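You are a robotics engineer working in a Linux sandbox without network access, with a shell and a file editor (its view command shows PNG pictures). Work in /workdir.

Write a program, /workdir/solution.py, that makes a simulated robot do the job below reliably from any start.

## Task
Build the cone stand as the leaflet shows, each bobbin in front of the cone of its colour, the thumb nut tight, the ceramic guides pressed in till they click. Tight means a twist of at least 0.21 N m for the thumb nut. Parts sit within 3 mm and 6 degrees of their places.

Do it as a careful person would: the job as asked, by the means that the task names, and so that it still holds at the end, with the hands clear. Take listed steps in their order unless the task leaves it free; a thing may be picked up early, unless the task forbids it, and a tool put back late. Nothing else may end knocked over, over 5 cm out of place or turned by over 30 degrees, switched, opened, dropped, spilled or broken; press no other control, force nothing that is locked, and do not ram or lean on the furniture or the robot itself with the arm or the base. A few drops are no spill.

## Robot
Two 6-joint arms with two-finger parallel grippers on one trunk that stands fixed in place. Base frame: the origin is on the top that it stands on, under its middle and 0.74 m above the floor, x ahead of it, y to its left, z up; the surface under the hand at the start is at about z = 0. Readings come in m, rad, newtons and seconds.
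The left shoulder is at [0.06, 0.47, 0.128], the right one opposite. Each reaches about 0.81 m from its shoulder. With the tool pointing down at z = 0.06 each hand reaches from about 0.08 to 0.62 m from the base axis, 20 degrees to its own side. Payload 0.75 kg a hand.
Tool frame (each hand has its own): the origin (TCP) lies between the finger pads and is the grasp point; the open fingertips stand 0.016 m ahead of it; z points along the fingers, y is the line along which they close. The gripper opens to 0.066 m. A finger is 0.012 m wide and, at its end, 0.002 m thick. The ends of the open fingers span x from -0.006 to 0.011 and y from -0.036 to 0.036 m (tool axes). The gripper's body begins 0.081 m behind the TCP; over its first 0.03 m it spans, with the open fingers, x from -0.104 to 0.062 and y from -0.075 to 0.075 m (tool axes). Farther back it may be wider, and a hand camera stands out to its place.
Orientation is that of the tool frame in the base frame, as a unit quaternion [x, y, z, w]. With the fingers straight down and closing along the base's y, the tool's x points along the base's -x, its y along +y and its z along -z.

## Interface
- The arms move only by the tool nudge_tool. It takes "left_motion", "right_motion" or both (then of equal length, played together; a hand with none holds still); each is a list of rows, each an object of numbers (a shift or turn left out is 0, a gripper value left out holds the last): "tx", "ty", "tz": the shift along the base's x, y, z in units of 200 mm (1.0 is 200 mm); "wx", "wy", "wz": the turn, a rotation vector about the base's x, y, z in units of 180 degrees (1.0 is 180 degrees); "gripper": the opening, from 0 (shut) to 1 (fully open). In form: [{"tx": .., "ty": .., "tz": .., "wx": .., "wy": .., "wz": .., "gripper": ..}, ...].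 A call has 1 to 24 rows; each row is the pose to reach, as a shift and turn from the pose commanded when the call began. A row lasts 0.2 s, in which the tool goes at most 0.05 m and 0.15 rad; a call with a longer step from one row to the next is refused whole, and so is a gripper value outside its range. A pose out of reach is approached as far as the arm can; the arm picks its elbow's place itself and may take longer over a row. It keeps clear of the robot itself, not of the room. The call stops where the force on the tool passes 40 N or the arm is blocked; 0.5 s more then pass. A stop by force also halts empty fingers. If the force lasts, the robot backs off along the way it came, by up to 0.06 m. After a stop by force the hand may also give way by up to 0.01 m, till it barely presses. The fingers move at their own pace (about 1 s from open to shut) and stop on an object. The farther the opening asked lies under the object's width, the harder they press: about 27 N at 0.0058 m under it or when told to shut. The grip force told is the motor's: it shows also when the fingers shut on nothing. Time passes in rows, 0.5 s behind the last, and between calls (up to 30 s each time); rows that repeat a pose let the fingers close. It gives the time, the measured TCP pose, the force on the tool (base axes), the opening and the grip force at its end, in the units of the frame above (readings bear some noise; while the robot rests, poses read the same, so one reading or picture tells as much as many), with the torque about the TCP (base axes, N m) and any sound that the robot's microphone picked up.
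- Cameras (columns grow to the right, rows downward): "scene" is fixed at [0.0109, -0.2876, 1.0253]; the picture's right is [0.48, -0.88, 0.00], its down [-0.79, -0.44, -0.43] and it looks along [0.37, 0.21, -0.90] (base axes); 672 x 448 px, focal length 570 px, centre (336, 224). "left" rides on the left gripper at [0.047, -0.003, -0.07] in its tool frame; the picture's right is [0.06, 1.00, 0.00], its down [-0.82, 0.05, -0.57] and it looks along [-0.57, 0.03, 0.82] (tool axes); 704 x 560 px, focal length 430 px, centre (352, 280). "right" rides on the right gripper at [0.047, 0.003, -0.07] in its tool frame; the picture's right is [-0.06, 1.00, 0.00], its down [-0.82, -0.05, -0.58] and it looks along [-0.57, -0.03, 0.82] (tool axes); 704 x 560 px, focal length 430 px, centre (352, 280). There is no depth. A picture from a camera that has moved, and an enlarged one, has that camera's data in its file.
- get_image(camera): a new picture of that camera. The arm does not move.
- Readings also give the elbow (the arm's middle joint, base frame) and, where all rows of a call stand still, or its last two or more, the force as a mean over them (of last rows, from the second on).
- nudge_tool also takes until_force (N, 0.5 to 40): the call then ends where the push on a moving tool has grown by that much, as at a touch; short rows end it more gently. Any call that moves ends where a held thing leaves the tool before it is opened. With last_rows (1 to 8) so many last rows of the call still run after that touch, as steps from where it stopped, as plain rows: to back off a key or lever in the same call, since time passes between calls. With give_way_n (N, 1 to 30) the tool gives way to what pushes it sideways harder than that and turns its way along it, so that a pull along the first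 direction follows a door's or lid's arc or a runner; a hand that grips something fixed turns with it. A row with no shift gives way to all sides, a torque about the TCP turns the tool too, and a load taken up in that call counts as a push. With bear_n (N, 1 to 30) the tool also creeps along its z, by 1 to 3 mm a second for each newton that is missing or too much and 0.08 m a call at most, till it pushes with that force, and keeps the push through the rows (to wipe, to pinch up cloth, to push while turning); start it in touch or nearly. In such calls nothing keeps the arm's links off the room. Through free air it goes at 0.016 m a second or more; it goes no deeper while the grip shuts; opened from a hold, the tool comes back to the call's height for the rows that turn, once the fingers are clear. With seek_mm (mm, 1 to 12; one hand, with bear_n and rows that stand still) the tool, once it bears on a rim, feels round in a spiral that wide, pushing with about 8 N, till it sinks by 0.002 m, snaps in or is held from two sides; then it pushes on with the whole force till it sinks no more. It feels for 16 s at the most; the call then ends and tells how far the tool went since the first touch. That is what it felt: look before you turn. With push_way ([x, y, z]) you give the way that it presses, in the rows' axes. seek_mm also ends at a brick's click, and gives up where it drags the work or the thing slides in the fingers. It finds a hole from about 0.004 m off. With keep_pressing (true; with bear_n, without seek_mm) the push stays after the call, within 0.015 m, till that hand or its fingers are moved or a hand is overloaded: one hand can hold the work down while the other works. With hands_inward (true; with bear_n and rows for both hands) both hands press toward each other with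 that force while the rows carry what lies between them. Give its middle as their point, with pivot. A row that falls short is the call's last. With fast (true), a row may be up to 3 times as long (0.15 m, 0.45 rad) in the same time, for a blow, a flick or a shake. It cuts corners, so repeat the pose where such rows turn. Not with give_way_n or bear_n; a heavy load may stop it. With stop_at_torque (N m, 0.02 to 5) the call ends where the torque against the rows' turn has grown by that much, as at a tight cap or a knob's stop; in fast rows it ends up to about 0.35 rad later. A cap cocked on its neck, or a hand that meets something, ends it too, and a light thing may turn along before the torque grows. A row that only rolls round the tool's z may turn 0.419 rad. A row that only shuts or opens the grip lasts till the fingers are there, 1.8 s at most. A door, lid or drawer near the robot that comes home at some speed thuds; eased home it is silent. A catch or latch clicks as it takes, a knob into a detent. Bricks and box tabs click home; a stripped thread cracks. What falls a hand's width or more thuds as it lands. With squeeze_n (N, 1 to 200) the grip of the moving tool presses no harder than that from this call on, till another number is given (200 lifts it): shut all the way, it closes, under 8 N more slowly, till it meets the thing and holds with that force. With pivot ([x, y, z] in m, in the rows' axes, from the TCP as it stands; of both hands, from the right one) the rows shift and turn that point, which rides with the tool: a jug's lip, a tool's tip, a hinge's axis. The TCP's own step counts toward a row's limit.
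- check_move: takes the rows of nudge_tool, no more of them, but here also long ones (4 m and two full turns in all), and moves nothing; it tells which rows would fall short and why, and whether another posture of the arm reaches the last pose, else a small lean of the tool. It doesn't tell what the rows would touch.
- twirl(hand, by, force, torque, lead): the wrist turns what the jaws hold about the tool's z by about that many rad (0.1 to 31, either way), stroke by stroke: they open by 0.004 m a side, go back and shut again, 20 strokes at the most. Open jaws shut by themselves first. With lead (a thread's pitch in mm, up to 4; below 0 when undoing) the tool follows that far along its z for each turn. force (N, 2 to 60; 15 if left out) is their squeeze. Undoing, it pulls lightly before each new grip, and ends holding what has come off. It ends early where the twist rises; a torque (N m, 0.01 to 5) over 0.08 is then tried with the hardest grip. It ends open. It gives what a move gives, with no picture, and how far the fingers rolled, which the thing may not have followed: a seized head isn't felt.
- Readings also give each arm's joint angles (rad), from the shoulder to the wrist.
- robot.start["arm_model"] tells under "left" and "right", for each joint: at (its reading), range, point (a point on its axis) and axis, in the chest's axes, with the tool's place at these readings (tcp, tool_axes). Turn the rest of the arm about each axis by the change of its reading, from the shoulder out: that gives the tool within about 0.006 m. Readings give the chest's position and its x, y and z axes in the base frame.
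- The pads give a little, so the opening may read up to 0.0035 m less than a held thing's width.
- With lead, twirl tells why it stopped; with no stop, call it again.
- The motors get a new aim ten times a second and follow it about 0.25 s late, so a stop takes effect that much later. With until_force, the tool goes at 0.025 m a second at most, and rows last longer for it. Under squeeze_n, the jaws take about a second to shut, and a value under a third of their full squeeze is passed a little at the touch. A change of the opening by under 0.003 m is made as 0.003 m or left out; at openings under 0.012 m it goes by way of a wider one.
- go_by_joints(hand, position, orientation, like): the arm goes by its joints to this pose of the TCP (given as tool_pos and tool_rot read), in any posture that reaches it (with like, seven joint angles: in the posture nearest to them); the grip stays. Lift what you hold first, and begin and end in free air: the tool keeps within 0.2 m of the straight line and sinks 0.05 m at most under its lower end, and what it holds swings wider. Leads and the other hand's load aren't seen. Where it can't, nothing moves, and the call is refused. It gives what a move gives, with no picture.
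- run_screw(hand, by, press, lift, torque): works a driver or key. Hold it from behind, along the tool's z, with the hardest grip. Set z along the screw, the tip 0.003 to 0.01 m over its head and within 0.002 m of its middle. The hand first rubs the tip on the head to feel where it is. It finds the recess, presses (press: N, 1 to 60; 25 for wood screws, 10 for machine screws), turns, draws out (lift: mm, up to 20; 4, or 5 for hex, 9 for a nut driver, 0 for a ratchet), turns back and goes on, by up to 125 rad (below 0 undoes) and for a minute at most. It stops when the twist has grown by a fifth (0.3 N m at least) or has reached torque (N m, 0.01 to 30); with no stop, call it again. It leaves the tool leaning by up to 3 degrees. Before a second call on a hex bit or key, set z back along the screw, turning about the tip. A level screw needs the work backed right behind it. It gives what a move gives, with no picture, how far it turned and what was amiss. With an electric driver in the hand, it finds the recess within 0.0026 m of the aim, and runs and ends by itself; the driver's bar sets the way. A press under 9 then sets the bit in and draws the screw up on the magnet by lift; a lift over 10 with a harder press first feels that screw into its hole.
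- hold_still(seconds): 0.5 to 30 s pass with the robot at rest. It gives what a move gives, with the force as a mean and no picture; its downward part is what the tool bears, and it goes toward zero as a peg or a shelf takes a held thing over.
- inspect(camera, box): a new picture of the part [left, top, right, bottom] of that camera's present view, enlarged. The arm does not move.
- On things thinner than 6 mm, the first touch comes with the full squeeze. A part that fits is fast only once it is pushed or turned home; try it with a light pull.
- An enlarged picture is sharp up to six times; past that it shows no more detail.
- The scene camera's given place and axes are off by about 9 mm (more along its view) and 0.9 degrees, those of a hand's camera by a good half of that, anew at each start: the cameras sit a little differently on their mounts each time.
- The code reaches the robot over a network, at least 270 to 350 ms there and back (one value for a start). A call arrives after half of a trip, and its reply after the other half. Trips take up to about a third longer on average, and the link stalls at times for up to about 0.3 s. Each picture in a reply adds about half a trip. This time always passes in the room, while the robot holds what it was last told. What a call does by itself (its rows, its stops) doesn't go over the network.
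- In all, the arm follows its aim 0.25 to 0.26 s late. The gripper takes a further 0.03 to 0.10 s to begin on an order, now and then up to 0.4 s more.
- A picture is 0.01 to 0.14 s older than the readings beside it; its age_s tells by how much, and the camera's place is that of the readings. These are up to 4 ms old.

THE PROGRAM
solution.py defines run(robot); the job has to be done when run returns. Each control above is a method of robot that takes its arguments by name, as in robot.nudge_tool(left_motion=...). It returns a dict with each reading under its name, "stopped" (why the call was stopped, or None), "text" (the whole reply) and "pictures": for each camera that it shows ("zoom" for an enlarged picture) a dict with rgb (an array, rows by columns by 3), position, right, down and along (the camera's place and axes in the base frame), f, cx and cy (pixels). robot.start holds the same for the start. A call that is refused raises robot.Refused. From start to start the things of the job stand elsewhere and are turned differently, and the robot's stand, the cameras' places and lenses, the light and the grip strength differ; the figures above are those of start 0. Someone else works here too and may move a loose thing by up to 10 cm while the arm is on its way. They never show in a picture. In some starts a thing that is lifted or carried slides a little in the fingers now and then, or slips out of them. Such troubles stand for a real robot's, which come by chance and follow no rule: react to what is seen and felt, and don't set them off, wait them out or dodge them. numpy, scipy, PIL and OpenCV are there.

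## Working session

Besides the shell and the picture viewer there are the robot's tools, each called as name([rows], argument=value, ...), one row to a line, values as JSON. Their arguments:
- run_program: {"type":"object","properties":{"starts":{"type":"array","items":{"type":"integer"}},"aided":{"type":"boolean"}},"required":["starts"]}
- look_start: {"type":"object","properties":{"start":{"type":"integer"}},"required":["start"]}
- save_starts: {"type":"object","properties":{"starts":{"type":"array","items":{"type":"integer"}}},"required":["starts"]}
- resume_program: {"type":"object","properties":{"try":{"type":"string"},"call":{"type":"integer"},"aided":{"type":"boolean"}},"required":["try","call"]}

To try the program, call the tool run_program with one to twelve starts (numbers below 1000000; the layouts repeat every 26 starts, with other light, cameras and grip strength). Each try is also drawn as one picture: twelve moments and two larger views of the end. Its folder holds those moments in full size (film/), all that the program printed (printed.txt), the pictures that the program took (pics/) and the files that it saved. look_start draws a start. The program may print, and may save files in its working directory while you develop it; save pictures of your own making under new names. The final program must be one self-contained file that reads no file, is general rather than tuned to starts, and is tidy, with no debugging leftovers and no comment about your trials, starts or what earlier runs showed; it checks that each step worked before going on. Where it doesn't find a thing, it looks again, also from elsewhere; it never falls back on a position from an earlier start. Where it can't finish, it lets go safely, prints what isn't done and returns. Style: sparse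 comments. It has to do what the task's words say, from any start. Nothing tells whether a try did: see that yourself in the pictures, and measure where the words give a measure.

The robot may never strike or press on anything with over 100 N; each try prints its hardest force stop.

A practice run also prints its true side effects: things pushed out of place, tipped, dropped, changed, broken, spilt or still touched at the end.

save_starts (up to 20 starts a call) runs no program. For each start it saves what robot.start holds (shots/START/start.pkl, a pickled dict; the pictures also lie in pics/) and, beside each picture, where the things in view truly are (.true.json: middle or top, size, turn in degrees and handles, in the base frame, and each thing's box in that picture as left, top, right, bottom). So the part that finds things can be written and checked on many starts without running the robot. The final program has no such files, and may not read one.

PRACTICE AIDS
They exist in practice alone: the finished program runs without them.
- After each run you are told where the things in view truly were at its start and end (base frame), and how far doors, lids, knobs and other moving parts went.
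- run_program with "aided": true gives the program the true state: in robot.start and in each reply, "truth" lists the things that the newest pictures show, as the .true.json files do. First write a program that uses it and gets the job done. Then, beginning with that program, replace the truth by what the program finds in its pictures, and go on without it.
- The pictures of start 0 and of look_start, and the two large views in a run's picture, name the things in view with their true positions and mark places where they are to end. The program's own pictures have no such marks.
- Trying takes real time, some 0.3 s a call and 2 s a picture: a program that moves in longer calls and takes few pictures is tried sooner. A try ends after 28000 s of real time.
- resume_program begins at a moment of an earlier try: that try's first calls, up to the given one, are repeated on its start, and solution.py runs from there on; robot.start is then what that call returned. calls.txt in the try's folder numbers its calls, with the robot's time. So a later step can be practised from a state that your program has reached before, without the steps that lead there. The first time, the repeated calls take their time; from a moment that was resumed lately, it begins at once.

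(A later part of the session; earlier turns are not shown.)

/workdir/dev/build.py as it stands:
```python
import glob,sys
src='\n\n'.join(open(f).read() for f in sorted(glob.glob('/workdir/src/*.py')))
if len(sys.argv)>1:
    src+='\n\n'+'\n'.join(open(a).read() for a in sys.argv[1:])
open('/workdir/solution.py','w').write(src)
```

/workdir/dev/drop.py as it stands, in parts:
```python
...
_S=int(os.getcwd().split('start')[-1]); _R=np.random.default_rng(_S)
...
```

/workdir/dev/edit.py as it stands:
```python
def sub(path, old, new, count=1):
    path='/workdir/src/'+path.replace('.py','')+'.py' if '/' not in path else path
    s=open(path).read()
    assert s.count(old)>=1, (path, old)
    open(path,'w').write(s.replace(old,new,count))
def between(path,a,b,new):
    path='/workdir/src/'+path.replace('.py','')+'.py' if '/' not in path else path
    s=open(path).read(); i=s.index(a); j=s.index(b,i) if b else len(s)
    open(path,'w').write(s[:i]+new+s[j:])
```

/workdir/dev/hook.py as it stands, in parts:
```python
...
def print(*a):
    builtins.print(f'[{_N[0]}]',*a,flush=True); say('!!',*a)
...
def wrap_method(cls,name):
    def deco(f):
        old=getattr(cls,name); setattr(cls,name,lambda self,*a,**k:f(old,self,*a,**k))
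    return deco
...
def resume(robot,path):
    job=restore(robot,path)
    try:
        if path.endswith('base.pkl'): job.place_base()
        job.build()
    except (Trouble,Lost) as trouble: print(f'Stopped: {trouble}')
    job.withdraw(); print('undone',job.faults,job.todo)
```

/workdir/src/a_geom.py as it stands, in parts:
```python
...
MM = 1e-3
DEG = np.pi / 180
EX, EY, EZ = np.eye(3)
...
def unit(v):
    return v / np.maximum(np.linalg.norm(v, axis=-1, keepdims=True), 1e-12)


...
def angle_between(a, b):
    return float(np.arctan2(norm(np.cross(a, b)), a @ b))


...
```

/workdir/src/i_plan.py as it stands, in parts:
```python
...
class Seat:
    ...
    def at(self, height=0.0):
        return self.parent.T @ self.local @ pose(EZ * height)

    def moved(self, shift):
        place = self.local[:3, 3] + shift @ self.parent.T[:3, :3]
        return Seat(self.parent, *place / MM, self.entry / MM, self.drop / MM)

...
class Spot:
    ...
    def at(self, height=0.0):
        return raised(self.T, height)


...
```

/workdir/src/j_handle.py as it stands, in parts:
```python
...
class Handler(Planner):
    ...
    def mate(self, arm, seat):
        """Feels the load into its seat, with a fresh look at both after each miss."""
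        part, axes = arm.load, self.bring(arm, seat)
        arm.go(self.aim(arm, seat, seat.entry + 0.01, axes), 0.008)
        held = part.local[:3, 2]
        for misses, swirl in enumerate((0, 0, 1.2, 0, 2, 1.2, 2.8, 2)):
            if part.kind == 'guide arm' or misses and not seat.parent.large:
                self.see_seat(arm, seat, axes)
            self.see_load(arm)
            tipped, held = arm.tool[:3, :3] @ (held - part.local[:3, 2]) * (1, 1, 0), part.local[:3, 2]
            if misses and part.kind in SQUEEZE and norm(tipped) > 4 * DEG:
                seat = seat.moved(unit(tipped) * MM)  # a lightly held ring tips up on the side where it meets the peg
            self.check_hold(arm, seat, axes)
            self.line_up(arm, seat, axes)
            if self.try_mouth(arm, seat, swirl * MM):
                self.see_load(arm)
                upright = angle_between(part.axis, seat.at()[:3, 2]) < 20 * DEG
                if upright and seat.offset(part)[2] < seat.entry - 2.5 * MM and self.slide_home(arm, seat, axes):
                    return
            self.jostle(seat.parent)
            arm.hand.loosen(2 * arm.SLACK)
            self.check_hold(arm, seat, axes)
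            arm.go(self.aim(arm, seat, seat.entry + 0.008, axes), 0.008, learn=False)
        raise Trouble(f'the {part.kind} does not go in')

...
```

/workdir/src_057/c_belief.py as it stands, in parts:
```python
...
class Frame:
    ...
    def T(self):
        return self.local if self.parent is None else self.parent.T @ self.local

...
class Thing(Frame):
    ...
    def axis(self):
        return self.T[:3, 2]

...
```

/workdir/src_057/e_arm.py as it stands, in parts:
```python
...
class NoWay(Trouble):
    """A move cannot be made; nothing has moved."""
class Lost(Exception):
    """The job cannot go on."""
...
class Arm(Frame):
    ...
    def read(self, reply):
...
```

```bash
cd /workdir; export OMP_NUM_THREADS=1; sed -n 80,140p dev/hook.py; cat > dev/x.py <<'E'
@wrap_method(Job,'step')
def _(old,self,kind,side):
    if kind=='holder': raise Lost('enough')
    old(self,kind,side)
def run(robot): resume(robot,'/workdir/runs/058_start343/ck/0334_felt0.pkl')
E
python3 dev/build.py dev/hook.py dev/x.py
```

```text
    return m
def checkpoint(job,name):
    _register()
    pickle.dump(job,open(f'ck/{job.robot.n:04d}_{name}.pkl','wb')); say(f'== checkpoint {name} call {job.robot.n} cpu {time.process_time():.0f} {time.strftime("%H:%M:%S")}')
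def restore(robot,path):
    _register(); job=pickle.load(open(path,'rb')); n=job.robot.n
    job.robot=Rec(robot); job.robot.n=_N[0]=n
    for a in job.arms: a.robot=job.robot
    for t in job.things: t.shape=SHAPES[t.kind]
    return job
@wrap_method(Planner,'choose')
def _(old,self,part,seat,f):
    t=time.process_time(); r=old(self,part,seat,f); h=r[1][0]
    say(f'plan {part.kind} {r[0].name} {type(r[2]).__name__} tilt {np.arctan2(-h[2,0],-h[2,2])/DEG:.0f} take {heading_of(part.T@h)/DEG:.0f} at',np.round(part.middle*1e3),f'{time.process_time()-t:.1f}s')
    return r
@wrap_method(Arm,'go')
def _(old,self,goal,*a,**k):
    s=old(self,goal,*a,**k); d=gap(self.tool,goal)
    say(f'      {self.robot.n} go miss {np.round(d[:3]*1e3,1)} {np.round(d[3:]/DEG,1)} F {np.round(self.force)} {np.round(self.opening*1e3,1)}'); return s
@wrap_method(Arm,'grip')
def _(old,self,*a,**k):
    old(self,*a,**k); say(f'  {self.robot.n} grip {self.opening*1e3:.1f}')
@wrap_method(Seat,'offset')
def _(old,self,part):
    o=old(self,part); say(f'    off {np.round(o*1e3,1)} tilt {angle_between(part.axis,self.at()[:3,2])/DEG:.1f}'); return o
@wrap_method(Job,'turn_nut')
def _(old,self,arm,*a,**k):
    s=old(self,arm,*a,**k); say(f'    turn q5 {arm.q[5]:.2f} twist {arm.twist:.2f}'); return s
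@wrap_method(Job,'tighten')
def _(old,self,arm):
    f=arm.follow; L=[]
    def g(*a,**k):
        r=f(*a,**k); L.append(f'{arm.q[5]:.2f}:{-arm.twist:.2f}'); return r
    arm.follow=g
    try: return old(self,arm)
    finally: del arm.follow; say('    tighten',*L)
@wrap_method(Job,'screw_down')
def _(old,self,*a,**k):
    s=old(self,*a,**k); print(f'twist {s:.2f}'); return s
@wrap_method(Job,'step')
def _(old,self,kind,side):
    checkpoint(self,f'{kind}{side}'.replace(' ','')); old(self,kind,side)
@wrap_method(Job,'place_base')
def _(old,self):
    checkpoint(self,'base'); old(self); say('base',self.base.T[:3,3]*1e3,yaw_of(self.base.T)/DEG,self.base_cost(self.base.T))
@wrap_method(Job,'square_up')
def _(old,self):
    checkpoint(self,'square'); old(self)
@wrap_method(Job,'view_of')
def _(old,self,*a,**k):
    v=old(self,*a,**k)
    if not getattr(self,'todo',1): print('skew %.1f'%(wrap(yaw_of(inv(self.base.T)@self.placed['guide arm',0].T),np.pi)/DEG))
    return v
@wrap_method(Job,'audit')
def _(old,self):
    old(self); checkpoint(self,'end')
    for (kind,side),p in self.placed.items():
        d=inv(self.base.T)@p.T; say('final',kind,side,np.round(d[:3,3]*1e3,1),'tilt %.1f yaw %.1f'%(angle_between(d[:3,2],EZ)/DEG,yaw_of(d)/DEG))
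@wrap_method(Handler,'glance')
def _(old,self,arm,thing,*a):
    try: old(self,arm,thing,*a)
```

resume_program(try="058_start343", call=334)

```text
start 343: the program ran to its end; ended at 840 s after 50 calls; force stops 0; side effects: none; picture: runs/059_start343/film.png
truly, at the start (base frame, m): cone stand base middle [0.357, -0.152, 0.021], turned 6.0 degrees; square mast middle [0.424, -0.476, 0.121], turned -91.0 degrees; spindle middle [0.355, 0.04, 0.062], turned 90.0 degrees; cone dish middle [0.355, 0.215, 0.015], turned 90.0 degrees; felt pad middle [0.273, 0.112, 0.02], turned 90.0 degrees; cone holder middle [0.28, 0.196, 0.027], turned 34.0 degrees; brown thread cone middle [0.44, 0.125, 0.05], turned 90.0 degrees; large brown bobbin middle [0.349, -0.489, 0.015], turned 89.0 degrees; spindle middle [0.435, 0.04, 0.062], turned 90.0 degrees; cone dish middle [0.355, 0.125, 0.015], turned 90.0 degrees; felt pad middle [0.273, 0.034, 0.02], turned 90.0 degrees; cone holder middle [0.507, 0.015, 0.011], turned 79.0 degrees; blue thread cone middle [0.44, 0.215, 0.05], turned 90.0 degrees; large blue bobbin middle [0.35, -0.434, 0.015], turned 89.0 degrees; guide arm middle [0.275, -0.402, 0.022], turned -91.0 degrees; thick washer middle [0.421, -0.401, 0.019], turned 89.0 degrees
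truly, at the end (base frame, m): cone stand base middle [0.235, -0.09, 0.021], turned 7.0 degrees; square mast middle [0.421, -0.476, 0.121], turned -92.0 degrees; spindle middle [0.166, -0.088, 0.067], turned -143.0 degrees; cone dish middle [0.301, -0.071, 0.038], turned -53.0 degrees; felt pad middle [0.301, -0.071, 0.039], turned 27.0 degrees; cone holder middle [0.28, 0.196, 0.027], turned 34.0 degrees; brown thread cone middle [0.44, 0.125, 0.05], turned 90.0 degrees; large brown bobbin middle [0.214, -0.138, 0.02], turned -41.0 degrees; spindle middle [0.301, -0.072, 0.067], turned 67.0 degrees; cone dish middle [0.166, -0.088, 0.038], turned -31.0 degrees; felt pad middle [0.166, -0.088, 0.039], turned -2.0 degrees; cone holder middle [0.507, 0.015, 0.011], turned 79.0 degrees; blue thread cone middle [0.44, 0.215, 0.05], turned 90.0 degrees; large blue bobbin middle [0.266, -0.131, 0.02], turned 2.0 degrees; guide arm middle [0.274, -0.402, 0.022], turned -92.0 degrees; thick washer middle [0.418, -0.401, 0.019], turned 88.0 degrees
[383] Stopped: enough
[384] undone [] [('holder', 0), ('holder', 1), ('cone', 0), ('cone', 1), ('mast', 0), ('guide arm', 0), ('washer', 0), ('nut', 0), ('guide', 0), ('guide', 1)]
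```

```bash
cd /workdir; cut -c1-170 runs/059_start343/log.txt | head -70
```

```text
== checkpoint felt0 call 334 cpu 1 08:52:41
  [336] track 0.85 z2.0 0.8s base78 left88 righ86 bobb73 spin81 dish86 dish89 felt87 felt87 hold76 cone73
    off [121.4 108.8 -18.1] tilt 0.4
plan felt left Seat tilt 23 take -13 at [265.  33.  20.] 0.8s
  [338] track 0.89 z1.7 0.3s base58 left93 dish78 felt91 felt92 hold70 cone79
      339 go miss [-1.  -0.4  0.4] [-0.1  0.2 -0. ] F [ 1. -2.  2.] 63.5
  [340] track 0.90 z1.5 0.3s base71 left91 felt93 felt93 hold64 cone79
      341 go miss [-0.2  1.3 -1. ] [0.1 0.1 0.1] F [ 1. -3.  2.] 63.5
      342 go miss [-0.9  1.2 -1.3] [ 0.2  0.2 -0.2] F [-1.  3. -1.] 63.5
      343 go miss [ 0.   0.6 -0.4] [ 0.2 -0.  -0.2] F [-1.  5. -2.] 63.5
  344 grip 41.3
  [348] track 0.82 z2.3 0.3s base57 righ82 bobb69 bobb74 guid44 guid61 spin75 dish86 felt86
      349 go miss [ 1.4 -1.1 -0.7] [-0.1 -0.   0.1] F [  4. -11.   1.] 40.5
  [350] track 0.81 z1.4 0.4s base60 righ86 bobb76 bobb77 guid51 guid70 spin75 dish91 felt87
    off [-0.  -0.  90.5] tilt 1.0
    off [-0.2  0.8 76.6] tilt 0.3
    off [-0.2  0.8 76.6] tilt 0.3
    off [-0.2  0.8 76.6] tilt 0.3
  [355] track 0.77 z1.7 0.3s base66 righ83 bobb73 bobb76 guid62 spin45 dish89 felt86
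    off [-0.8  0.6 76.9] tilt 0.2
    off [-0.8  0.6 76.9] tilt 0.2
      356 go miss [-0.   0.1  3.3] [-0.3 -0.2 -0.1] F [ 1. -4.  2.] 40.5
  [357] recheck moved felt [ 0.33  0.04 -1.18] [-1.52  0.42 -0.19] score 0.86
  [357] track 0.75 z2.1 0.9s base73 bobb55 bobb56 dish76 felt71 MISS spindle 0.25
    off [-0.2  0.4 15.4] tilt 1.4
  358 grip 53.7
  [360] track 0.79 z2.7 0.4s base82 bobb69 bobb59 spin74 dish83 felt84
    off [0.1 0.2 0.2] tilt 0.9
== checkpoint felt1 call 360 cpu 10 08:53:45
  [362] track 0.88 z1.4 0.6s base80 left91 felt87 hold79 hold77 cone90 cone69
    off [ -6.5 185.5 -16.4] tilt 1.2
plan felt left Seat tilt 23 take -2 at [266. 111.  20.] 0.7s
  [364] track 0.86 z1.3 0.4s left90 felt92 hold80 hold54 cone79 cone79
      365 go miss [ 0.1 -0.3 -0.1] [-0.1  0.  -0. ] F [ 1. -3.  1.] 61.6
  [366] track 0.84 z1.5 0.3s left85 felt92 hold69 hold62 cone76 cone77
      367 go miss [-0.6 -0.1  0.5] [0.  0.1 0. ] F [ 0. -2.  1.] 61.6
  368 grip 43.5
  [371] track 0.83 z3.2 0.5s base71 righ91 bobb72 bobb79 mast89 wash54 nut73 guid64 guid73 spin87 dish91 felt87
      372 go miss [ 0.9 -0.3  1.3] [ 0.1 -0.  -0.2] F [-4. 11. -4.] 41.6
  [373] track 0.83 z1.2 0.5s base73 righ90 bobb76 bobb80 mast91 wash53 nut77 guid70 spin83 dish93 felt87
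    off [ 0.6 -0.2 83.7] tilt 0.2
    off [ 1.  -0.6 78.5] tilt 0.1
    off [ 1.  -0.6 78.5] tilt 0.1
    off [ 1.  -0.6 78.5] tilt 0.1
  [376] recheck moved felt [-0.66  0.18  0.38] [-0.33 -9.69  0.14] score 0.86
  [376] track 0.82 z1.9 0.5s base70 righ89 bobb79 bobb78 mast89 wash52 nut77 guid56 guid71 spin66 dish92 felt86
    off [ 0.8 -1.7 78.8] tilt 9.8
    off [ 0.8 -1.7 78.8] tilt 9.8
      377 go miss [-0.9 -0.7  0.3] [-0.   0.  -0.1] F [ 2. -2.  0.] 41.6
  [378] recheck moved felt [-2.77  0.08 -6.16] [-0.8  -5.51 -0.93] score 0.67
  [378] track 0.64 z1.9 2.6s base64 righ65 bobb47 bobb67 wash56 guid60 guid62 felt57 MISS nut 0.18 MISS spindle 0.30 MISS dish 0.20
    off [-0.5 -2.8 18.1] tilt 5.6
      379 go miss [-0.2  0.4  0.7] [-0.  -0.1 -0.2] F [-5. 12. -2.] 41.6
  [380] wide try [('base', 0.72), ('right tray', 0.52)] 0.05
  [380] wide try [('base', 0.7), ('right tray', 0.54)] 0.35
  [380] track 0.67 z1.2 3.1s base71 righ54 bobb58 wash62 guid61 guid48 felt58 MISS nut 0.22 MISS spindle 0.12 MISS dish 0.82
    off [-0.6 -0.2 13.2] tilt 0.2
  381 grip 53.7
  [383] track 0.77 z2.9 0.5s base74 righ88 bobb70 wash61 nut72 guid68 guid68 spin66 dish90 felt80
    off [-0.2  0.4  0. ] tilt 0.4
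!! Stopped: enough
!! undone [] [('holder', 0), ('holder', 1), ('cone', 0), ('cone', 1), ('mast', 0), ('guide arm', 0), ('washer', 0), ('nut', 0), ('guide', 0), ('guide', 1)]
```

```bash
cd /workdir; export OMP_NUM_THREADS=1; cat > dev/x.py <<'E'
_B=[3.0]
@wrap_method(Job,'step')
def _(old,self,kind,side):
    if kind=='holder': raise Lost('enough')
    _B[0]=3.0*(1-2*side)
    old(self,kind,side)
@wrap_method(Seat,'moved')
def _(old,self,shift):
    print('moved',np.round(shift*1e3,1)); return old(self,shift)
@wrap_method(Handler,'mate')
def _(old,self,arm,seat):
    d=unit((seat.at()[:3,3]-arm.shoulder)*(1,1,0))
    b=_B[0]; _B[0]=0
    old(self,arm,seat.moved(d*b*MM))
def run(robot): resume(robot,'/workdir/runs/058_start343/ck/0334_felt0.pkl')
E
python3 dev/build.py dev/hook.py dev/x.py
```

```text
(no output)
```

resume_program(try="058_start343", call=334)

```text
start 343: the program ran to its end; ended at 980 s after 128 calls; force stops 0; side effects: none; picture: runs/060_start343/film.png
truly, at the start (base frame, m): cone stand base middle [0.357, -0.152, 0.021], turned 6.0 degrees; square mast middle [0.424, -0.476, 0.121], turned -91.0 degrees; spindle middle [0.355, 0.04, 0.062], turned 90.0 degrees; cone dish middle [0.355, 0.215, 0.015], turned 90.0 degrees; felt pad middle [0.273, 0.112, 0.02], turned 90.0 degrees; cone holder middle [0.28, 0.196, 0.027], turned 34.0 degrees; brown thread cone middle [0.44, 0.125, 0.05], turned 90.0 degrees; large brown bobbin middle [0.349, -0.489, 0.015], turned 89.0 degrees; spindle middle [0.435, 0.04, 0.062], turned 90.0 degrees; cone dish middle [0.355, 0.125, 0.015], turned 90.0 degrees; felt pad middle [0.273, 0.034, 0.02], turned 90.0 degrees; cone holder middle [0.507, 0.015, 0.011], turned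 79.0 degrees; blue thread cone middle [0.44, 0.215, 0.05], turned 90.0 degrees; large blue bobbin middle [0.35, -0.434, 0.015], turned 89.0 degrees; guide arm middle [0.275, -0.402, 0.022], turned -91.0 degrees; thick washer middle [0.421, -0.401, 0.019], turned 89.0 degrees
truly, at the end (base frame, m): cone stand base middle [0.235, -0.09, 0.021], turned 7.0 degrees; square mast middle [0.421, -0.476, 0.121], turned -92.0 degrees; spindle middle [0.166, -0.087, 0.067], turned -141.0 degrees; cone dish middle [0.301, -0.071, 0.038], turned -52.0 degrees; felt pad middle [0.301, -0.071, 0.039], turned -5.0 degrees; cone holder middle [0.28, 0.196, 0.027], turned 34.0 degrees; brown thread cone middle [0.44, 0.125, 0.05], turned 90.0 degrees; large brown bobbin middle [0.214, -0.138, 0.02], turned -41.0 degrees; spindle middle [0.301, -0.072, 0.067], turned 68.0 degrees; cone dish middle [0.166, -0.088, 0.038], turned -31.0 degrees; felt pad middle [0.166, -0.088, 0.039], turned -4.0 degrees; cone holder middle [0.507, 0.015, 0.011], turned 79.0 degrees; blue thread cone middle [0.44, 0.215, 0.05], turned 90.0 degrees; large blue bobbin middle [0.266, -0.131, 0.02], turned 2.0 degrees; guide arm middle [0.274, -0.402, 0.022], turned -92.0 degrees; thick washer middle [0.418, -0.401, 0.019], turned 88.0 degrees
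[344] moved [ 0.5 -3.  -0. ]
[358] moved [0.1 1.  0. ]
[366] moved [0.2 1.  0. ]
[421] moved [-1.2  2.8  0. ]
[428] the left arm cannot reach [ 0.293 -0.072  0.065]; trying again
[430] moved [ 0. -0. -0.]
[430] the felt cannot be set down as it is held; trying again
[449] moved [ 0. -0. -0.]
[461] Stopped: enough
[462] undone [] [('holder', 0), ('holder', 1), ('cone', 0), ('cone', 1), ('mast', 0), ('guide arm', 0), ('washer', 0), ('nut', 0), ('guide', 0), ('guide', 1)]
```

```bash
cd /workdir; grep -v "go miss" runs/060_start343/log.txt | cut -c1-130 | uniq | head -120
```

```text
== checkpoint felt0 call 334 cpu 1 08:56:28
  [336] track 0.86 z2.1 0.8s base80 left87 righ88 bobb73 spin83 dish88 dish88 felt87 felt87 hold76 cone74
    off [121.5 108.8 -18.1] tilt 0.4
plan felt left Seat tilt 23 take -13 at [266.  33.  20.] 0.7s
  [338] track 0.90 z1.7 0.2s base60 left93 dish87 felt92 felt92 hold66 cone81
  [340] track 0.89 z0.9 0.2s base70 left91 felt93 felt92 hold63 cone80
  343 grip 42.1
!! moved [ 0.5 -3.  -0. ]
  [347] wide try [('base', 0.54)] 0.05
  [347] wide try [('base', 0.48)] 0.35
  [347] track 0.81 z2.6 1.5s base48 righ79 bobb66 bobb69 guid49 guid61 spin83 dish83 felt82
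  [349] track 0.80 z1.3 0.2s base58 righ87 bobb77 bobb77 guid48 guid69 spin87 dish91 felt83
    off [ 0.6 -0.  90.3] tilt 0.6
    off [ 0.2  1.  83.4] tilt 0.2
  [356] track 0.81 z1.8 0.5s base67 righ86 bobb83 bobb76 guid75 spin82 dish92 MISS felt 0.22
  [358] recheck moved felt [ 0.37 -0.1  -0.31] [1.58 5.42 0.44] score 0.86
  [358] track 0.83 z1.5 0.3s base66 righ88 bobb77 bobb76 guid58 guid67 spin92 dish94 felt85
!! moved [0.1 1.  0. ]
    off [-0.5 -0.1 87.8] tilt 0.4
    off [-1.1 -0.5 82.9] tilt 0.2
  [364] track 0.81 z1.1 0.5s base59 righ87 bobb82 bobb79 wash74 guid64 guid76 spin85 dish93 MISS felt 0.24
  [366] recheck moved felt [ 0.48 -0.07 -0.9 ] [ 0.61  9.66 -1.33] score 0.84
  [366] track 0.80 z0.8 0.2s base66 righ88 bobb72 bobb77 guid69 guid61 guid67 spin78 dish94 felt84
!! moved [0.2 1.  0. ]
    off [-0.4 -0.5 88.9] tilt 0.7
    off [ 0.3 -0.9 84. ] tilt 0.2
  [371] track 0.75 z2.0 0.3s base57 righ86 bobb82 mast74 guid75 wash70 guid66 guid71 spin83 dish87 felt54
  [373] track 0.83 z2.1 0.2s base69 righ88 bobb69 guid83 guid64 guid67 spin86 dish87 felt81
    off [ 0.   0.1 88.6] tilt 0.5
    off [-0.4 -0.4 83.4] tilt 0.4
  [378] track 0.81 z0.9 0.4s base70 righ87 bobb75 mast78 guid72 guid66 guid68 spin81 dish84 MISS felt 0.37
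  [380] track 0.82 z3.7 0.2s base75 righ89 bobb71 guid79 guid63 guid59 spin86 dish87 felt78
    off [ 0.3  0.  88.5] tilt 0.6
    off [ 0.6 -0.7 83.3] tilt 0.3
  [387] track 0.83 z1.1 0.4s base76 righ88 bobb66 mast89 guid75 guid68 guid67 spin85 MISS felt 0.35
  [389] recheck moved felt [ 0.27  0.04 -0.12] [-0.94  2.95 -1.  ] score 0.90
  [389] track 0.84 z1.6 0.2s base82 righ86 bobb59 guid82 guid65 guid60 spin85 felt90
    off [ 0.3  0.2 89.5] tilt 0.5
    off [-0.4 -0.5 83. ] tilt 0.3
  [394] track 0.84 z0.8 0.4s righ89 mast83 guid80 guid66 guid66 spin89 MISS felt 0.38
  [396] track 0.83 z3.6 0.3s base85 righ82 guid82 guid63 guid61 spin87 felt85
    off [-0.1 -0.1 89.5] tilt 0.6
    off [-1.7  0.3 82.9] tilt 0.3
  [401] track 0.79 z1.4 0.3s righ89 mast88 guid80 guid62 guid71 spin88 felt43
  [403] track 0.82 z2.0 0.2s righ82 guid82 guid55 spin89 felt81
    off [-0.  -0.4 88.7] tilt 0.7
    off [-0.7  1.8 75. ] tilt 1.0
  [407] track 0.82 z2.7 0.2s base80 righ82 bobb73 guid83 guid63 spin78 dish92 felt87
    off [-0.8  1.3 75.3] tilt 0.8
  [409] track 0.74 z2.9 0.7s base75 righ82 bobb59 guid81 guid43 dish86 felt64 MISS spindle 0.15
    off [ 0.4  2.  16.6] tilt 0.2
  410 grip 54.0
  [412] track 0.82 z1.9 0.4s base77 righ86 bobb64 bobb62 guid82 guid60 spin84 dish88 felt87
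    off [-0.1  0.3  0.2] tilt 0.5
== checkpoint felt1 call 412 cpu 19 08:59:51
  [414] track 0.87 z1.6 0.3s base81 left90 felt87 hold77 hold75 cone90 cone70
    off [ -7.  185.6 -16.3] tilt 1.2
plan felt left Seat tilt 23 take -2 at [266. 111.  20.] 0.5s
  [416] track 0.86 z1.5 0.2s left90 felt92 hold82 hold62 cone80 cone78
  [418] track 0.83 z1.3 0.2s left85 felt91 hold70 hold63 cone74 cone73
  420 grip 41.6
!! moved [-1.2  2.8  0. ]
  [423] track 0.82 z2.2 0.3s base69 righ91 bobb70 bobb74 mast81 wash56 nut80 guid60 guid68 spin85 dish90 felt89
  [425] track 0.82 z1.3 0.3s base72 righ88 bobb80 bobb81 mast90 wash54 nut79 guid64 guid70 spin80 dish91 felt86
    off [ 0.3 -0.1 83.9] tilt 0.2
    off [ 0.6 -0.7 79.9] tilt 0.1
  [428] recheck moved felt [-1.19  0.12 -0.  ] [ -1.37 -19.39  -2.09] score 0.87
  [428] track 0.82 z1.4 0.3s base74 righ88 bobb78 bobb77 mast91 wash56 nut76 guid63 guid68 spin68 dish92 felt88
    off [ 0.5 -1.8 80.6] tilt 19.7
!! the left arm cannot reach [ 0.293 -0.072  0.065]; trying again
  429 grip 41.6
!! moved [ 0. -0. -0.]
!! the felt cannot be set down as it is held; trying again
  431 grip 41.6
  [434] track 0.75 z2.4 0.3s base73 left78 bobb53 bobb62 dish69 dish79 felt81 felt71
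  437 grip 53.7
  [440] track 0.82 z1.2 0.5s base77 left88 righ79 bobb61 bobb58 spin79 dish83 felt89 hold74 hold76
    off [-123.6  206.5  -33.9] tilt 1.3
plan felt left Seat tilt 23 take -14 at [149. 120.   3.] 1.0s
  [442] track 0.86 z2.3 0.3s left86 felt94 cone76 cone75
  [444] track 0.87 z1.0 0.2s left80 felt94 cone79 cone80
  448 grip 42.9
!! moved [ 0. -0. -0.]
  [451] track 0.84 z1.8 0.2s base84 left71 righ85 bobb83 guid54 guid56 spin79 dish94 felt89 hold77
  [453] track 0.86 z1.2 0.2s base85 left76 righ84 bobb83 guid50 spin85 dish93 felt88 hold76
    off [-0.3 -0.2 85.2] tilt 0.1
    off [-1.1  1.  75.5] tilt 1.0
  [456] track 0.83 z2.3 0.3s base77 left74 righ81 bobb79 spin64 dish93 felt85 hold78
    off [-1.2  0.9 76.5] tilt 0.5
  [458] track 0.78 z2.5 0.3s base66 left57 bobb69 spin71 dish83 felt89
    off [-0.6  0.6  7.1] tilt 0.3
  459 grip 53.7
  [461] track 0.79 z2.2 0.3s base64 left59 bobb65 spin75 dish85 felt86
    off [-0.4  0.4  0. ] tilt 0.4
!! Stopped: enough
!! undone [] [('holder', 0), ('holder', 1), ('cone', 0), ('cone', 1), ('mast', 0), ('guide arm', 0), ('washer', 0), ('nut', 0), ('
```

```bash
cd /workdir; export OMP_NUM_THREADS=1; python3 - <<'E'
exec(open('/workdir/dev/edit.py').read())
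sub('j_handle','seat.moved(unit(tipped) * MM)','seat.moved(1.5 * MM * unit(tipped))')
E
cat > dev/x.py <<'E'
_M=[2]; _S=[0]; _A=[0]
@wrap_method(Job,'step')
def _(old,self,kind,side):
    if kind=='cone': raise Lost('enough')
    if (kind,side)==('felt',1): return
    if (kind,side)==('holder',1): _S[0]=1
    if (kind,side)==('holder',0): return
    if kind=='holder':
        for t in self.things:
            if t.kind=='holder' and t.axis[2]>.9: t.fitted=True
    old(self,kind,side)
@wrap_method(Handler,'mate')
def _(old,self,arm,seat):
    if _M[0]:
        _M[0]-=1; _A[0]=1; _S[0]=1; raise NoWay('test')
    old(self,arm,seat)
@wrap_method(Planner,'standing')
def _(old,self,*a):
    return [] if _A[0] else old(self,*a)
@wrap_method(Planner,'lying')
def _(old,self,arm,part,place,drop=0.0,tilts=()):
    return [] if tilts and tilts[0]<40 else old(self,arm,part,place,drop,tilts)
@wrap_method(Handler,'lay_down')
def _(old,self,arm,spot):
    print('lay',np.round(spot.T[:3,3]*1e3),round(angle_between(spot.T[:3,2],EZ)/DEG)); _A[0]=0; old(self,arm,spot)
@wrap_method(Planner,'choose')
def _(old,self,part,seat,f):
    if _S[0]:
        _S[0]=0; self.leaflet.sought=True; raise NoWay('test shove')
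    return old(self,part,seat,f)
@wrap_method(Handler,'shove')
def _(old,self,part):
    print('shove from',np.round(part.middle*1e3)); old(self,part); print('to',np.round(part.middle*1e3))
def run(robot): resume(robot,'/workdir/runs/058_start343/ck/0334_felt0.pkl')
E
python3 dev/build.py dev/hook.py dev/x.py
```

```text
(no output)
```

resume_program(try="058_start343", call=334)

```text
start 343: the program ran to its end; ended at 1332 s after 299 calls; force stops 0; side effects: none; picture: runs/061_start343/film.png
truly, at the start (base frame, m): cone stand base middle [0.357, -0.152, 0.021], turned 6.0 degrees; square mast middle [0.424, -0.476, 0.121], turned -91.0 degrees; spindle middle [0.355, 0.04, 0.062], turned 90.0 degrees; cone dish middle [0.355, 0.215, 0.015], turned 90.0 degrees; felt pad middle [0.273, 0.112, 0.02], turned 90.0 degrees; cone holder middle [0.28, 0.196, 0.027], turned 34.0 degrees; brown thread cone middle [0.44, 0.125, 0.05], turned 90.0 degrees; large brown bobbin middle [0.349, -0.489, 0.015], turned 89.0 degrees; spindle middle [0.435, 0.04, 0.062], turned 90.0 degrees; cone dish middle [0.355, 0.125, 0.015], turned 90.0 degrees; felt pad middle [0.273, 0.034, 0.02], turned 90.0 degrees; cone holder middle [0.507, 0.015, 0.011], turned 79.0 degrees; blue thread cone middle [0.44, 0.215, 0.05], turned 90.0 degrees; large blue bobbin middle [0.35, -0.434, 0.015], turned 89.0 degrees; guide arm middle [0.275, -0.402, 0.022], turned -91.0 degrees; thick washer middle [0.421, -0.401, 0.019], turned 89.0 degrees
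truly, at the end (base frame, m): cone stand base middle [0.235, -0.09, 0.021], turned 7.0 degrees; square mast middle [0.421, -0.476, 0.121], turned -92.0 degrees; spindle middle [0.166, -0.088, 0.067], turned -143.0 degrees; cone dish middle [0.301, -0.071, 0.038], turned -53.0 degrees; felt pad middle [0.273, 0.112, 0.02], turned 90.0 degrees; cone holder middle [0.28, 0.196, 0.027], turned 34.0 degrees; brown thread cone middle [0.44, 0.125, 0.05], turned 90.0 degrees; large brown bobbin middle [0.214, -0.138, 0.02], turned -41.0 degrees; spindle middle [0.301, -0.072, 0.067], turned 73.0 degrees; cone dish middle [0.166, -0.088, 0.038], turned -31.0 degrees; felt pad middle [0.166, -0.088, 0.039], turned -52.0 degrees; cone holder middle [0.301, -0.072, 0.054], turned 1.0 degrees; blue thread cone middle [0.44, 0.215, 0.05], turned 90.0 degrees; large blue bobbin middle [0.266, -0.131, 0.02], turned 2.0 degrees; guide arm middle [0.274, -0.402, 0.022], turned -92.0 degrees; thick washer middle [0.418, -0.401, 0.019], turned 88.0 degrees
[346] test; trying again
[348] test; trying again
[350] lay [149. 122.  16.] 45
[359] shove from [148. 128.   3.]
[366] to [156.  83.   3.]
[366] test shove; trying again
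[395] shove from [500.  12.  11.]
[406] to [488.  21.  11.]
[406] test shove; trying again
[419] lay [146. 137.  14.] 97
[454] the holder sits 5 mm off its place; trying again
[480] the holder sits 5 mm off its place; trying again
[507] the holder sits 3 mm off its place; trying again
[513] the holder does not show where it should be; trying again
[541] the holder sits 4 mm off its place; trying again
[566] the holder sits 4 mm off its place; trying again
[590] the holder sits 5 mm off its place; trying again
[623] the holder does not show where it should be; trying again
[630] the holder does not show where it should be; trying again
[632] Stopped: the holder could not be fitted
[633] undone [] [('holder', 1), ('cone', 0), ('cone', 1), ('mast', 0), ('guide arm', 0), ('washer', 0), ('nut', 0), ('guide', 0), ('guide', 1)]
```

```bash
cd /workdir; cut -c1-130 runs/061_start343/log.txt | grep -v "    off"| uniq | head -120
```

```text
== checkpoint felt0 call 334 cpu 1 09:03:36
  [336] track 0.86 z2.0 1.2s base79 left87 righ86 bobb71 spin80 dish88 dish87 felt87 felt88 hold77 cone73
plan felt left Seat tilt 23 take -13 at [266.  33.  20.] 0.9s
  [338] track 0.90 z1.7 0.3s base58 left92 dish86 felt92 felt93 hold74 cone81
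      339 go miss [-0.3  0.1 -0.7] [ 0.1  0.2 -0.1] F [ 1. -3.  2.] 63.5
  [340] track 0.89 z1.4 0.3s base71 left91 felt92 felt91 hold59 cone78
      341 go miss [-0.6  2.8 -0.9] [0.2 0.1 0.2] F [-1.  4.  0.] 63.5
      342 go miss [ 0.2 -1.3 -0.2] [-0.2 -0.1 -0.2] F [0. 0. 1.] 63.5
      343 go miss [-0.5  0.5  1.5] [-0.2 -0.   0. ] F [-0. -0. -2.] 63.5
      344 go miss [-0.2  0.6 -1.2] [0.1 0.  0.1] F [-2.  6. -1.] 63.5
  345 grip 42.1
!! test; trying again
  347 grip 42.1
!! test; trying again
  349 grip 42.1
!! lay [149. 122.  16.] 45
  [352] track 0.84 z2.0 0.2s left73 felt83 felt77
      353 go miss [ 0.7 -0.6  0.8] [-0.1 -0.1  0.1] F [0. 2. 1.] 42.1
      354 go miss [-0.2  1.2  0.1] [ 0.3  0.  -0.1] F [ 1. -3.  4.] 42.1
  355 grip 54.0
  [358] track 0.84 z1.5 0.6s base78 left91 righ86 bobb58 bobb60 spin86 dish82 felt89 hold78 hold72 MISS guide 0.37
   [359] trials felt n1 0.3s [(np.float64(0.91), 0), (np.float64(0.81), 0)]
   [359] try_part felt at [144. 129.  20.] 0.6s
  [359] FOUND felt [148. 128.   3.] tilt 0 red
!! shove from [148. 128.   3.]
  [361] track 0.85 z1.5 0.2s base74 left81 felt85 felt79
  362 grip 0.0
      363 go miss [-0.4  0.7 -1.1] [0.2 0.1 0.1] F [ 0. -3.  2.] 0.0
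      364 go miss [-0.1 -0.1  1.2] [-0.2 -0.1 -0.2] F [-0. -2.  1.] 0.0
      365 go miss [0.6 0.8 0.3] [ 0.  0. -0.] F [-2.  6. -0.] 0.0
!! to [156.  83.   3.]
!! test shove; trying again
  367 grip 56.4
  [370] track 0.83 z1.4 0.4s base77 left90 righ86 bobb65 bobb59 spin82 dish86 felt88 felt86 hold70 hold76
plan felt left Seat tilt 15 take -28 at [158.  82.   3.] 0.8s
  [372] track 0.85 z1.8 0.3s base72 left88 spin69 dish68 felt93 felt85 hold60 cone74
      373 go miss [ 0.9  1.2 -0.4] [ 0.2 -0.1  0.2] F [-1.  4.  2.] 62.1
      374 go miss [-0.  -0.9  0.5] [-0.  -0.1 -0.1] F [ 1. -1. -1.] 62.1
  [375] track 0.86 z0.8 0.2s base77 left87 spin52 dish71 felt94 felt81 cone69
      376 go miss [-0.3  0.7 -0. ] [-0.1 -0.1  0.4] F [-0. -2.  2.] 62.1
  377 grip 44.3
  [380] track 0.81 z3.4 0.2s base67 righ84 bobb78 bobb80 guid62 spin74 dish90 felt73
      381 go miss [-1.3  0.3 -1.3] [ 0.3  0.  -0.2] F [-3. 12. -4.] 42.1
  [382] track 0.79 z1.4 0.2s base67 righ75 bobb76 bobb77 spin67 dish87 felt73
  [388] track 0.77 z2.0 0.4s base70 bobb75 bobb73 dish87 felt69 MISS spindle 0.35
      389 go miss [ 0.3  0.5 -2.6] [ 0.1 -0.1  0.1] F [ 3. -7.  2.] 42.1
  [390] track 0.73 z2.9 0.5s base77 bobb61 bobb41 dish78 felt48 MISS spindle 0.20
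  391 grip 54.0
  [393] track 0.79 z2.9 0.3s base82 righ51 bobb69 bobb52 spin69 dish88 felt84
== checkpoint holder1 call 393 cpu 16 09:05:49
  [395] track 0.85 z1.2 0.2s left88 hold80 cone75
!! shove from [500.  12.  11.]
  [398] track 0.81 z1.3 0.1s hold81
  399 grip 0.0
      400 go miss [-0.2  0.1 -3.4] [-0.2  0.3  0.1] F [7. 8. 1.] 0.0
      401 go miss [-0.6 -0.8 -3.6] [-0.4  0.5  0.1] F [6. 7. 1.] 0.0
      402 go miss [-1.6 -2.1 -9.4] [-0.6  0.6 -0.1] F [-3. -5. -3.] 0.0
      403 go miss [-0.4 -1.2 -4.6] [-0.3  0.4 -0.2] F [ 4.  4. -0.] 0.0
      404 go miss [0.4 0.  2.1] [-0.1  0.1  0. ] F [-3. -4.  2.] 0.0
      405 go miss [ 8.8 -7.1 -1.4] [-0.1 -0.7 -0.6] F [6. 1. 3.] 0.0
!! to [488.  21.  11.]
!! test shove; trying again
  407 grip 30.0
  [411] track 0.89 z3.8 0.4s left89 hold78 cone84
plan holder left Spot tilt 120 take -14 at [498.  19.  12.] 4.5s
  [413] track 0.87 z1.1 0.1s hold87
      414 go miss [-0.5  0.9 -3.1] [0.4 0.2 0.1] F [-4.  6. -1.] 38.1
      415 go miss [-0.1  0.4 -1.8] [0.2 0.1 0.3] F [ 2. -2. -1.] 38.1
  [416] track 0.85 z0.8 0.2s hold85
      417 go miss [-0.4 -0.5  0.1] [ 0.1  0.1 -0. ] F [-1.  0.  1.] 38.1
  418 grip 22.7
!! lay [146. 137.  14.] 97
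  [421] track 0.77 z2.5 0.7s base75 left79 righ80 bobb48 mast75 guid70 nut70 guid50 guid61 spin71 dish70 dish76 felt78 felt87 hold
      422 go miss [-0.3  0.4 -0. ] [-0.1  0.  -0.1] F [1. 1. 1.] 22.7
      423 go miss [-0.2 -0.7 -0. ] [ 0.  -0.  -0.3] F [-1. -0.  0.] 22.7
  424 grip 28.9
  [427] track 0.83 z1.1 0.9s base77 left90 righ78 bobb54 spin78 dish82 felt89 hold75 MISS holder 0.10
   [428] trials holder n1 0.4s [(np.float64(0.84), 98), (np.float64(0.74), 98)]
   [428] try_part holder at [144. 125.  20.] 1.9s
  [428] FOUND holder [139. 117.  12.] tilt 98 white
plan holder right Seat tilt -60 take 112 at [139. 117.  12.] 1.0s
  [431] track 0.87 z2.7 0.1s hold87
      432 go miss [-0.8 -1.1 -2.2] [-0.4 -0.  -0.2] F [1. 1. 2.] 35.9
  [433] track 0.90 z1.3 0.1s hold90
      434 go miss [-1.4 -1.6 -1.1] [-0.3  0.1 -0. ] F [-1. -2.  2.] 35.9
      435 go miss [0.2 1.4 1.3] [ 0.2 -0.1 -0. ] F [-2. -3.  1.] 35.9
      436 go miss [0.1 0.8 0.9] [ 0. -0. -0.] F [0. 4. 0.] 35.9
      437 go miss [ 0.9 -0.6 -0.2] [ 0.  -0.   0.1] F [1. 0. 1.] 35.9
      438 go miss [-0.   0.  -0.3] [-0.2 -0.2  0. ] F [ 0. -2.  1.] 35.9
  439 grip 21.9
  [443] track 0.88 z2.5 0.4s base83 left93 bobb80 spin84 spin67 dish91 dish84 felt81 felt87 hold87
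      444 go miss [ 0.6 -0.6  0.3] [-0.2 -0.   0. ] F [-2. -2.  0.] 21.9
  [445] track 0.88 z1.2 0.5s base83 left93 bobb83 spin83 spin68 dish92 dish86 felt84 felt87 hold88
  [449] track 0.86 z1.6 0.4s base77 left93 bobb80 spin84 spin61 dish85 dish82 felt81 felt87 hold90
      450 go miss [-0.9 -0.3 -2.4] [-0.3  0.1 -0.1] F [ 6.  3. -0.] 21.9
  [451] track 0.77 z2.2 0.8s base73 left80 bobb77 bobb75 dish81 dish81 felt73 hold71 MISS spindle 0.24
  452 grip 28.9
  [454] track 0.86 z4.1 0.4s base83 left91 bobb77 spin72 spin78 dish82 dish87 felt83 felt88 hold90
!! the holder sits 5 mm off its place; trying again
  455 grip 34.8
  [459] track 0.84 z2.3 0.5s base73 left89 righ92 bobb83 bobb78 nut74 spin81 dish91 hold86
plan holder left Seat tilt 30 take -93 at [293. -73.  54.] 0.3s
  [461] track 0.79 z2.8 0.4s base77 righ87 bobb61 bobb64 mast89 guid79 guid59 guid64 spin78 dish78 dish88 felt73 hold85
      462 go miss [-0.4  0.4 -0.3] [ 0.1  0.  -0.2] F [-4.  6. -0.] 36.7
  [463] track 0.79 z1.4 0.5s base79 righ86 bobb60 bobb65 mast87 guid74 guid63 guid60 spin80 dish78 dish87 felt76 hold88
      464 go miss [-0.2 -0.2  0.2] [-0.1  0.2 -0. ] F [-2.  1.  2.] 36.7
  465 grip 21.1
  [468] track 0.82 z1.5 0.3s base67 righ93 bobb82 bobb77 guid84 spin80 dish87 dish85 felt81 hold78
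      469 go miss [-0.1 -0.8  3.3] [-0.2 -0.1 -0. ] F [-0.  2. -0.] 21.1
  [470] track 0.82 z0.6 0.3s base66 righ94 bobb84 bobb77 mast49 guid86 spin77 dish84 dish81 felt80 hold78
  [473] track 0.78 z2.2 0.4s base68 righ89 bobb75 bobb75 mast47 guid84 guid63 spin77 dish87 dish92 felt81 hold75
      474 go miss [-0.1 -0.2  1.7] [-0.2  0.   0.1] F [-1.  2.  0.] 21.1
  [475] track 0.77 z2.2 0.5s base77 righ80 bobb61 bobb63 mast85 guid67 guid56 guid67 spin71 dish75 dish91 hold80
      476 go miss [ 0.1 -0.1  1.8] [-0.2  0.   0.1] F [ 1. -3.  1.] 21.1
  [477] track 0.75 z1.6 0.4s base77 righ79 bobb59 bobb62 mast78 guid69 guid51 guid63 spin43 dish77 dish91 hold81
  478 grip 28.9
  [480] track 0.80 z4.1 0.6s base76 righ85 bobb61 bobb65 mast88 guid82 guid61 guid62 spin78 dish79 dish88 felt74 hold90
!! the holder sits 5 mm off its place; trying again
  481 grip 35.1
  [484] track 0.84 z2.2 0.5s base73 left91 righ89 bobb84 bobb79 nut73 spin81 dish92 hold84
```

```bash
cd /workdir; python3 dev/build.py dev/hook.py; rm -rf src_062; cp -r src src_062
df -h /workdir | tail -1
```

```text
/dev/vda        252G   20G   62G  25% /
```

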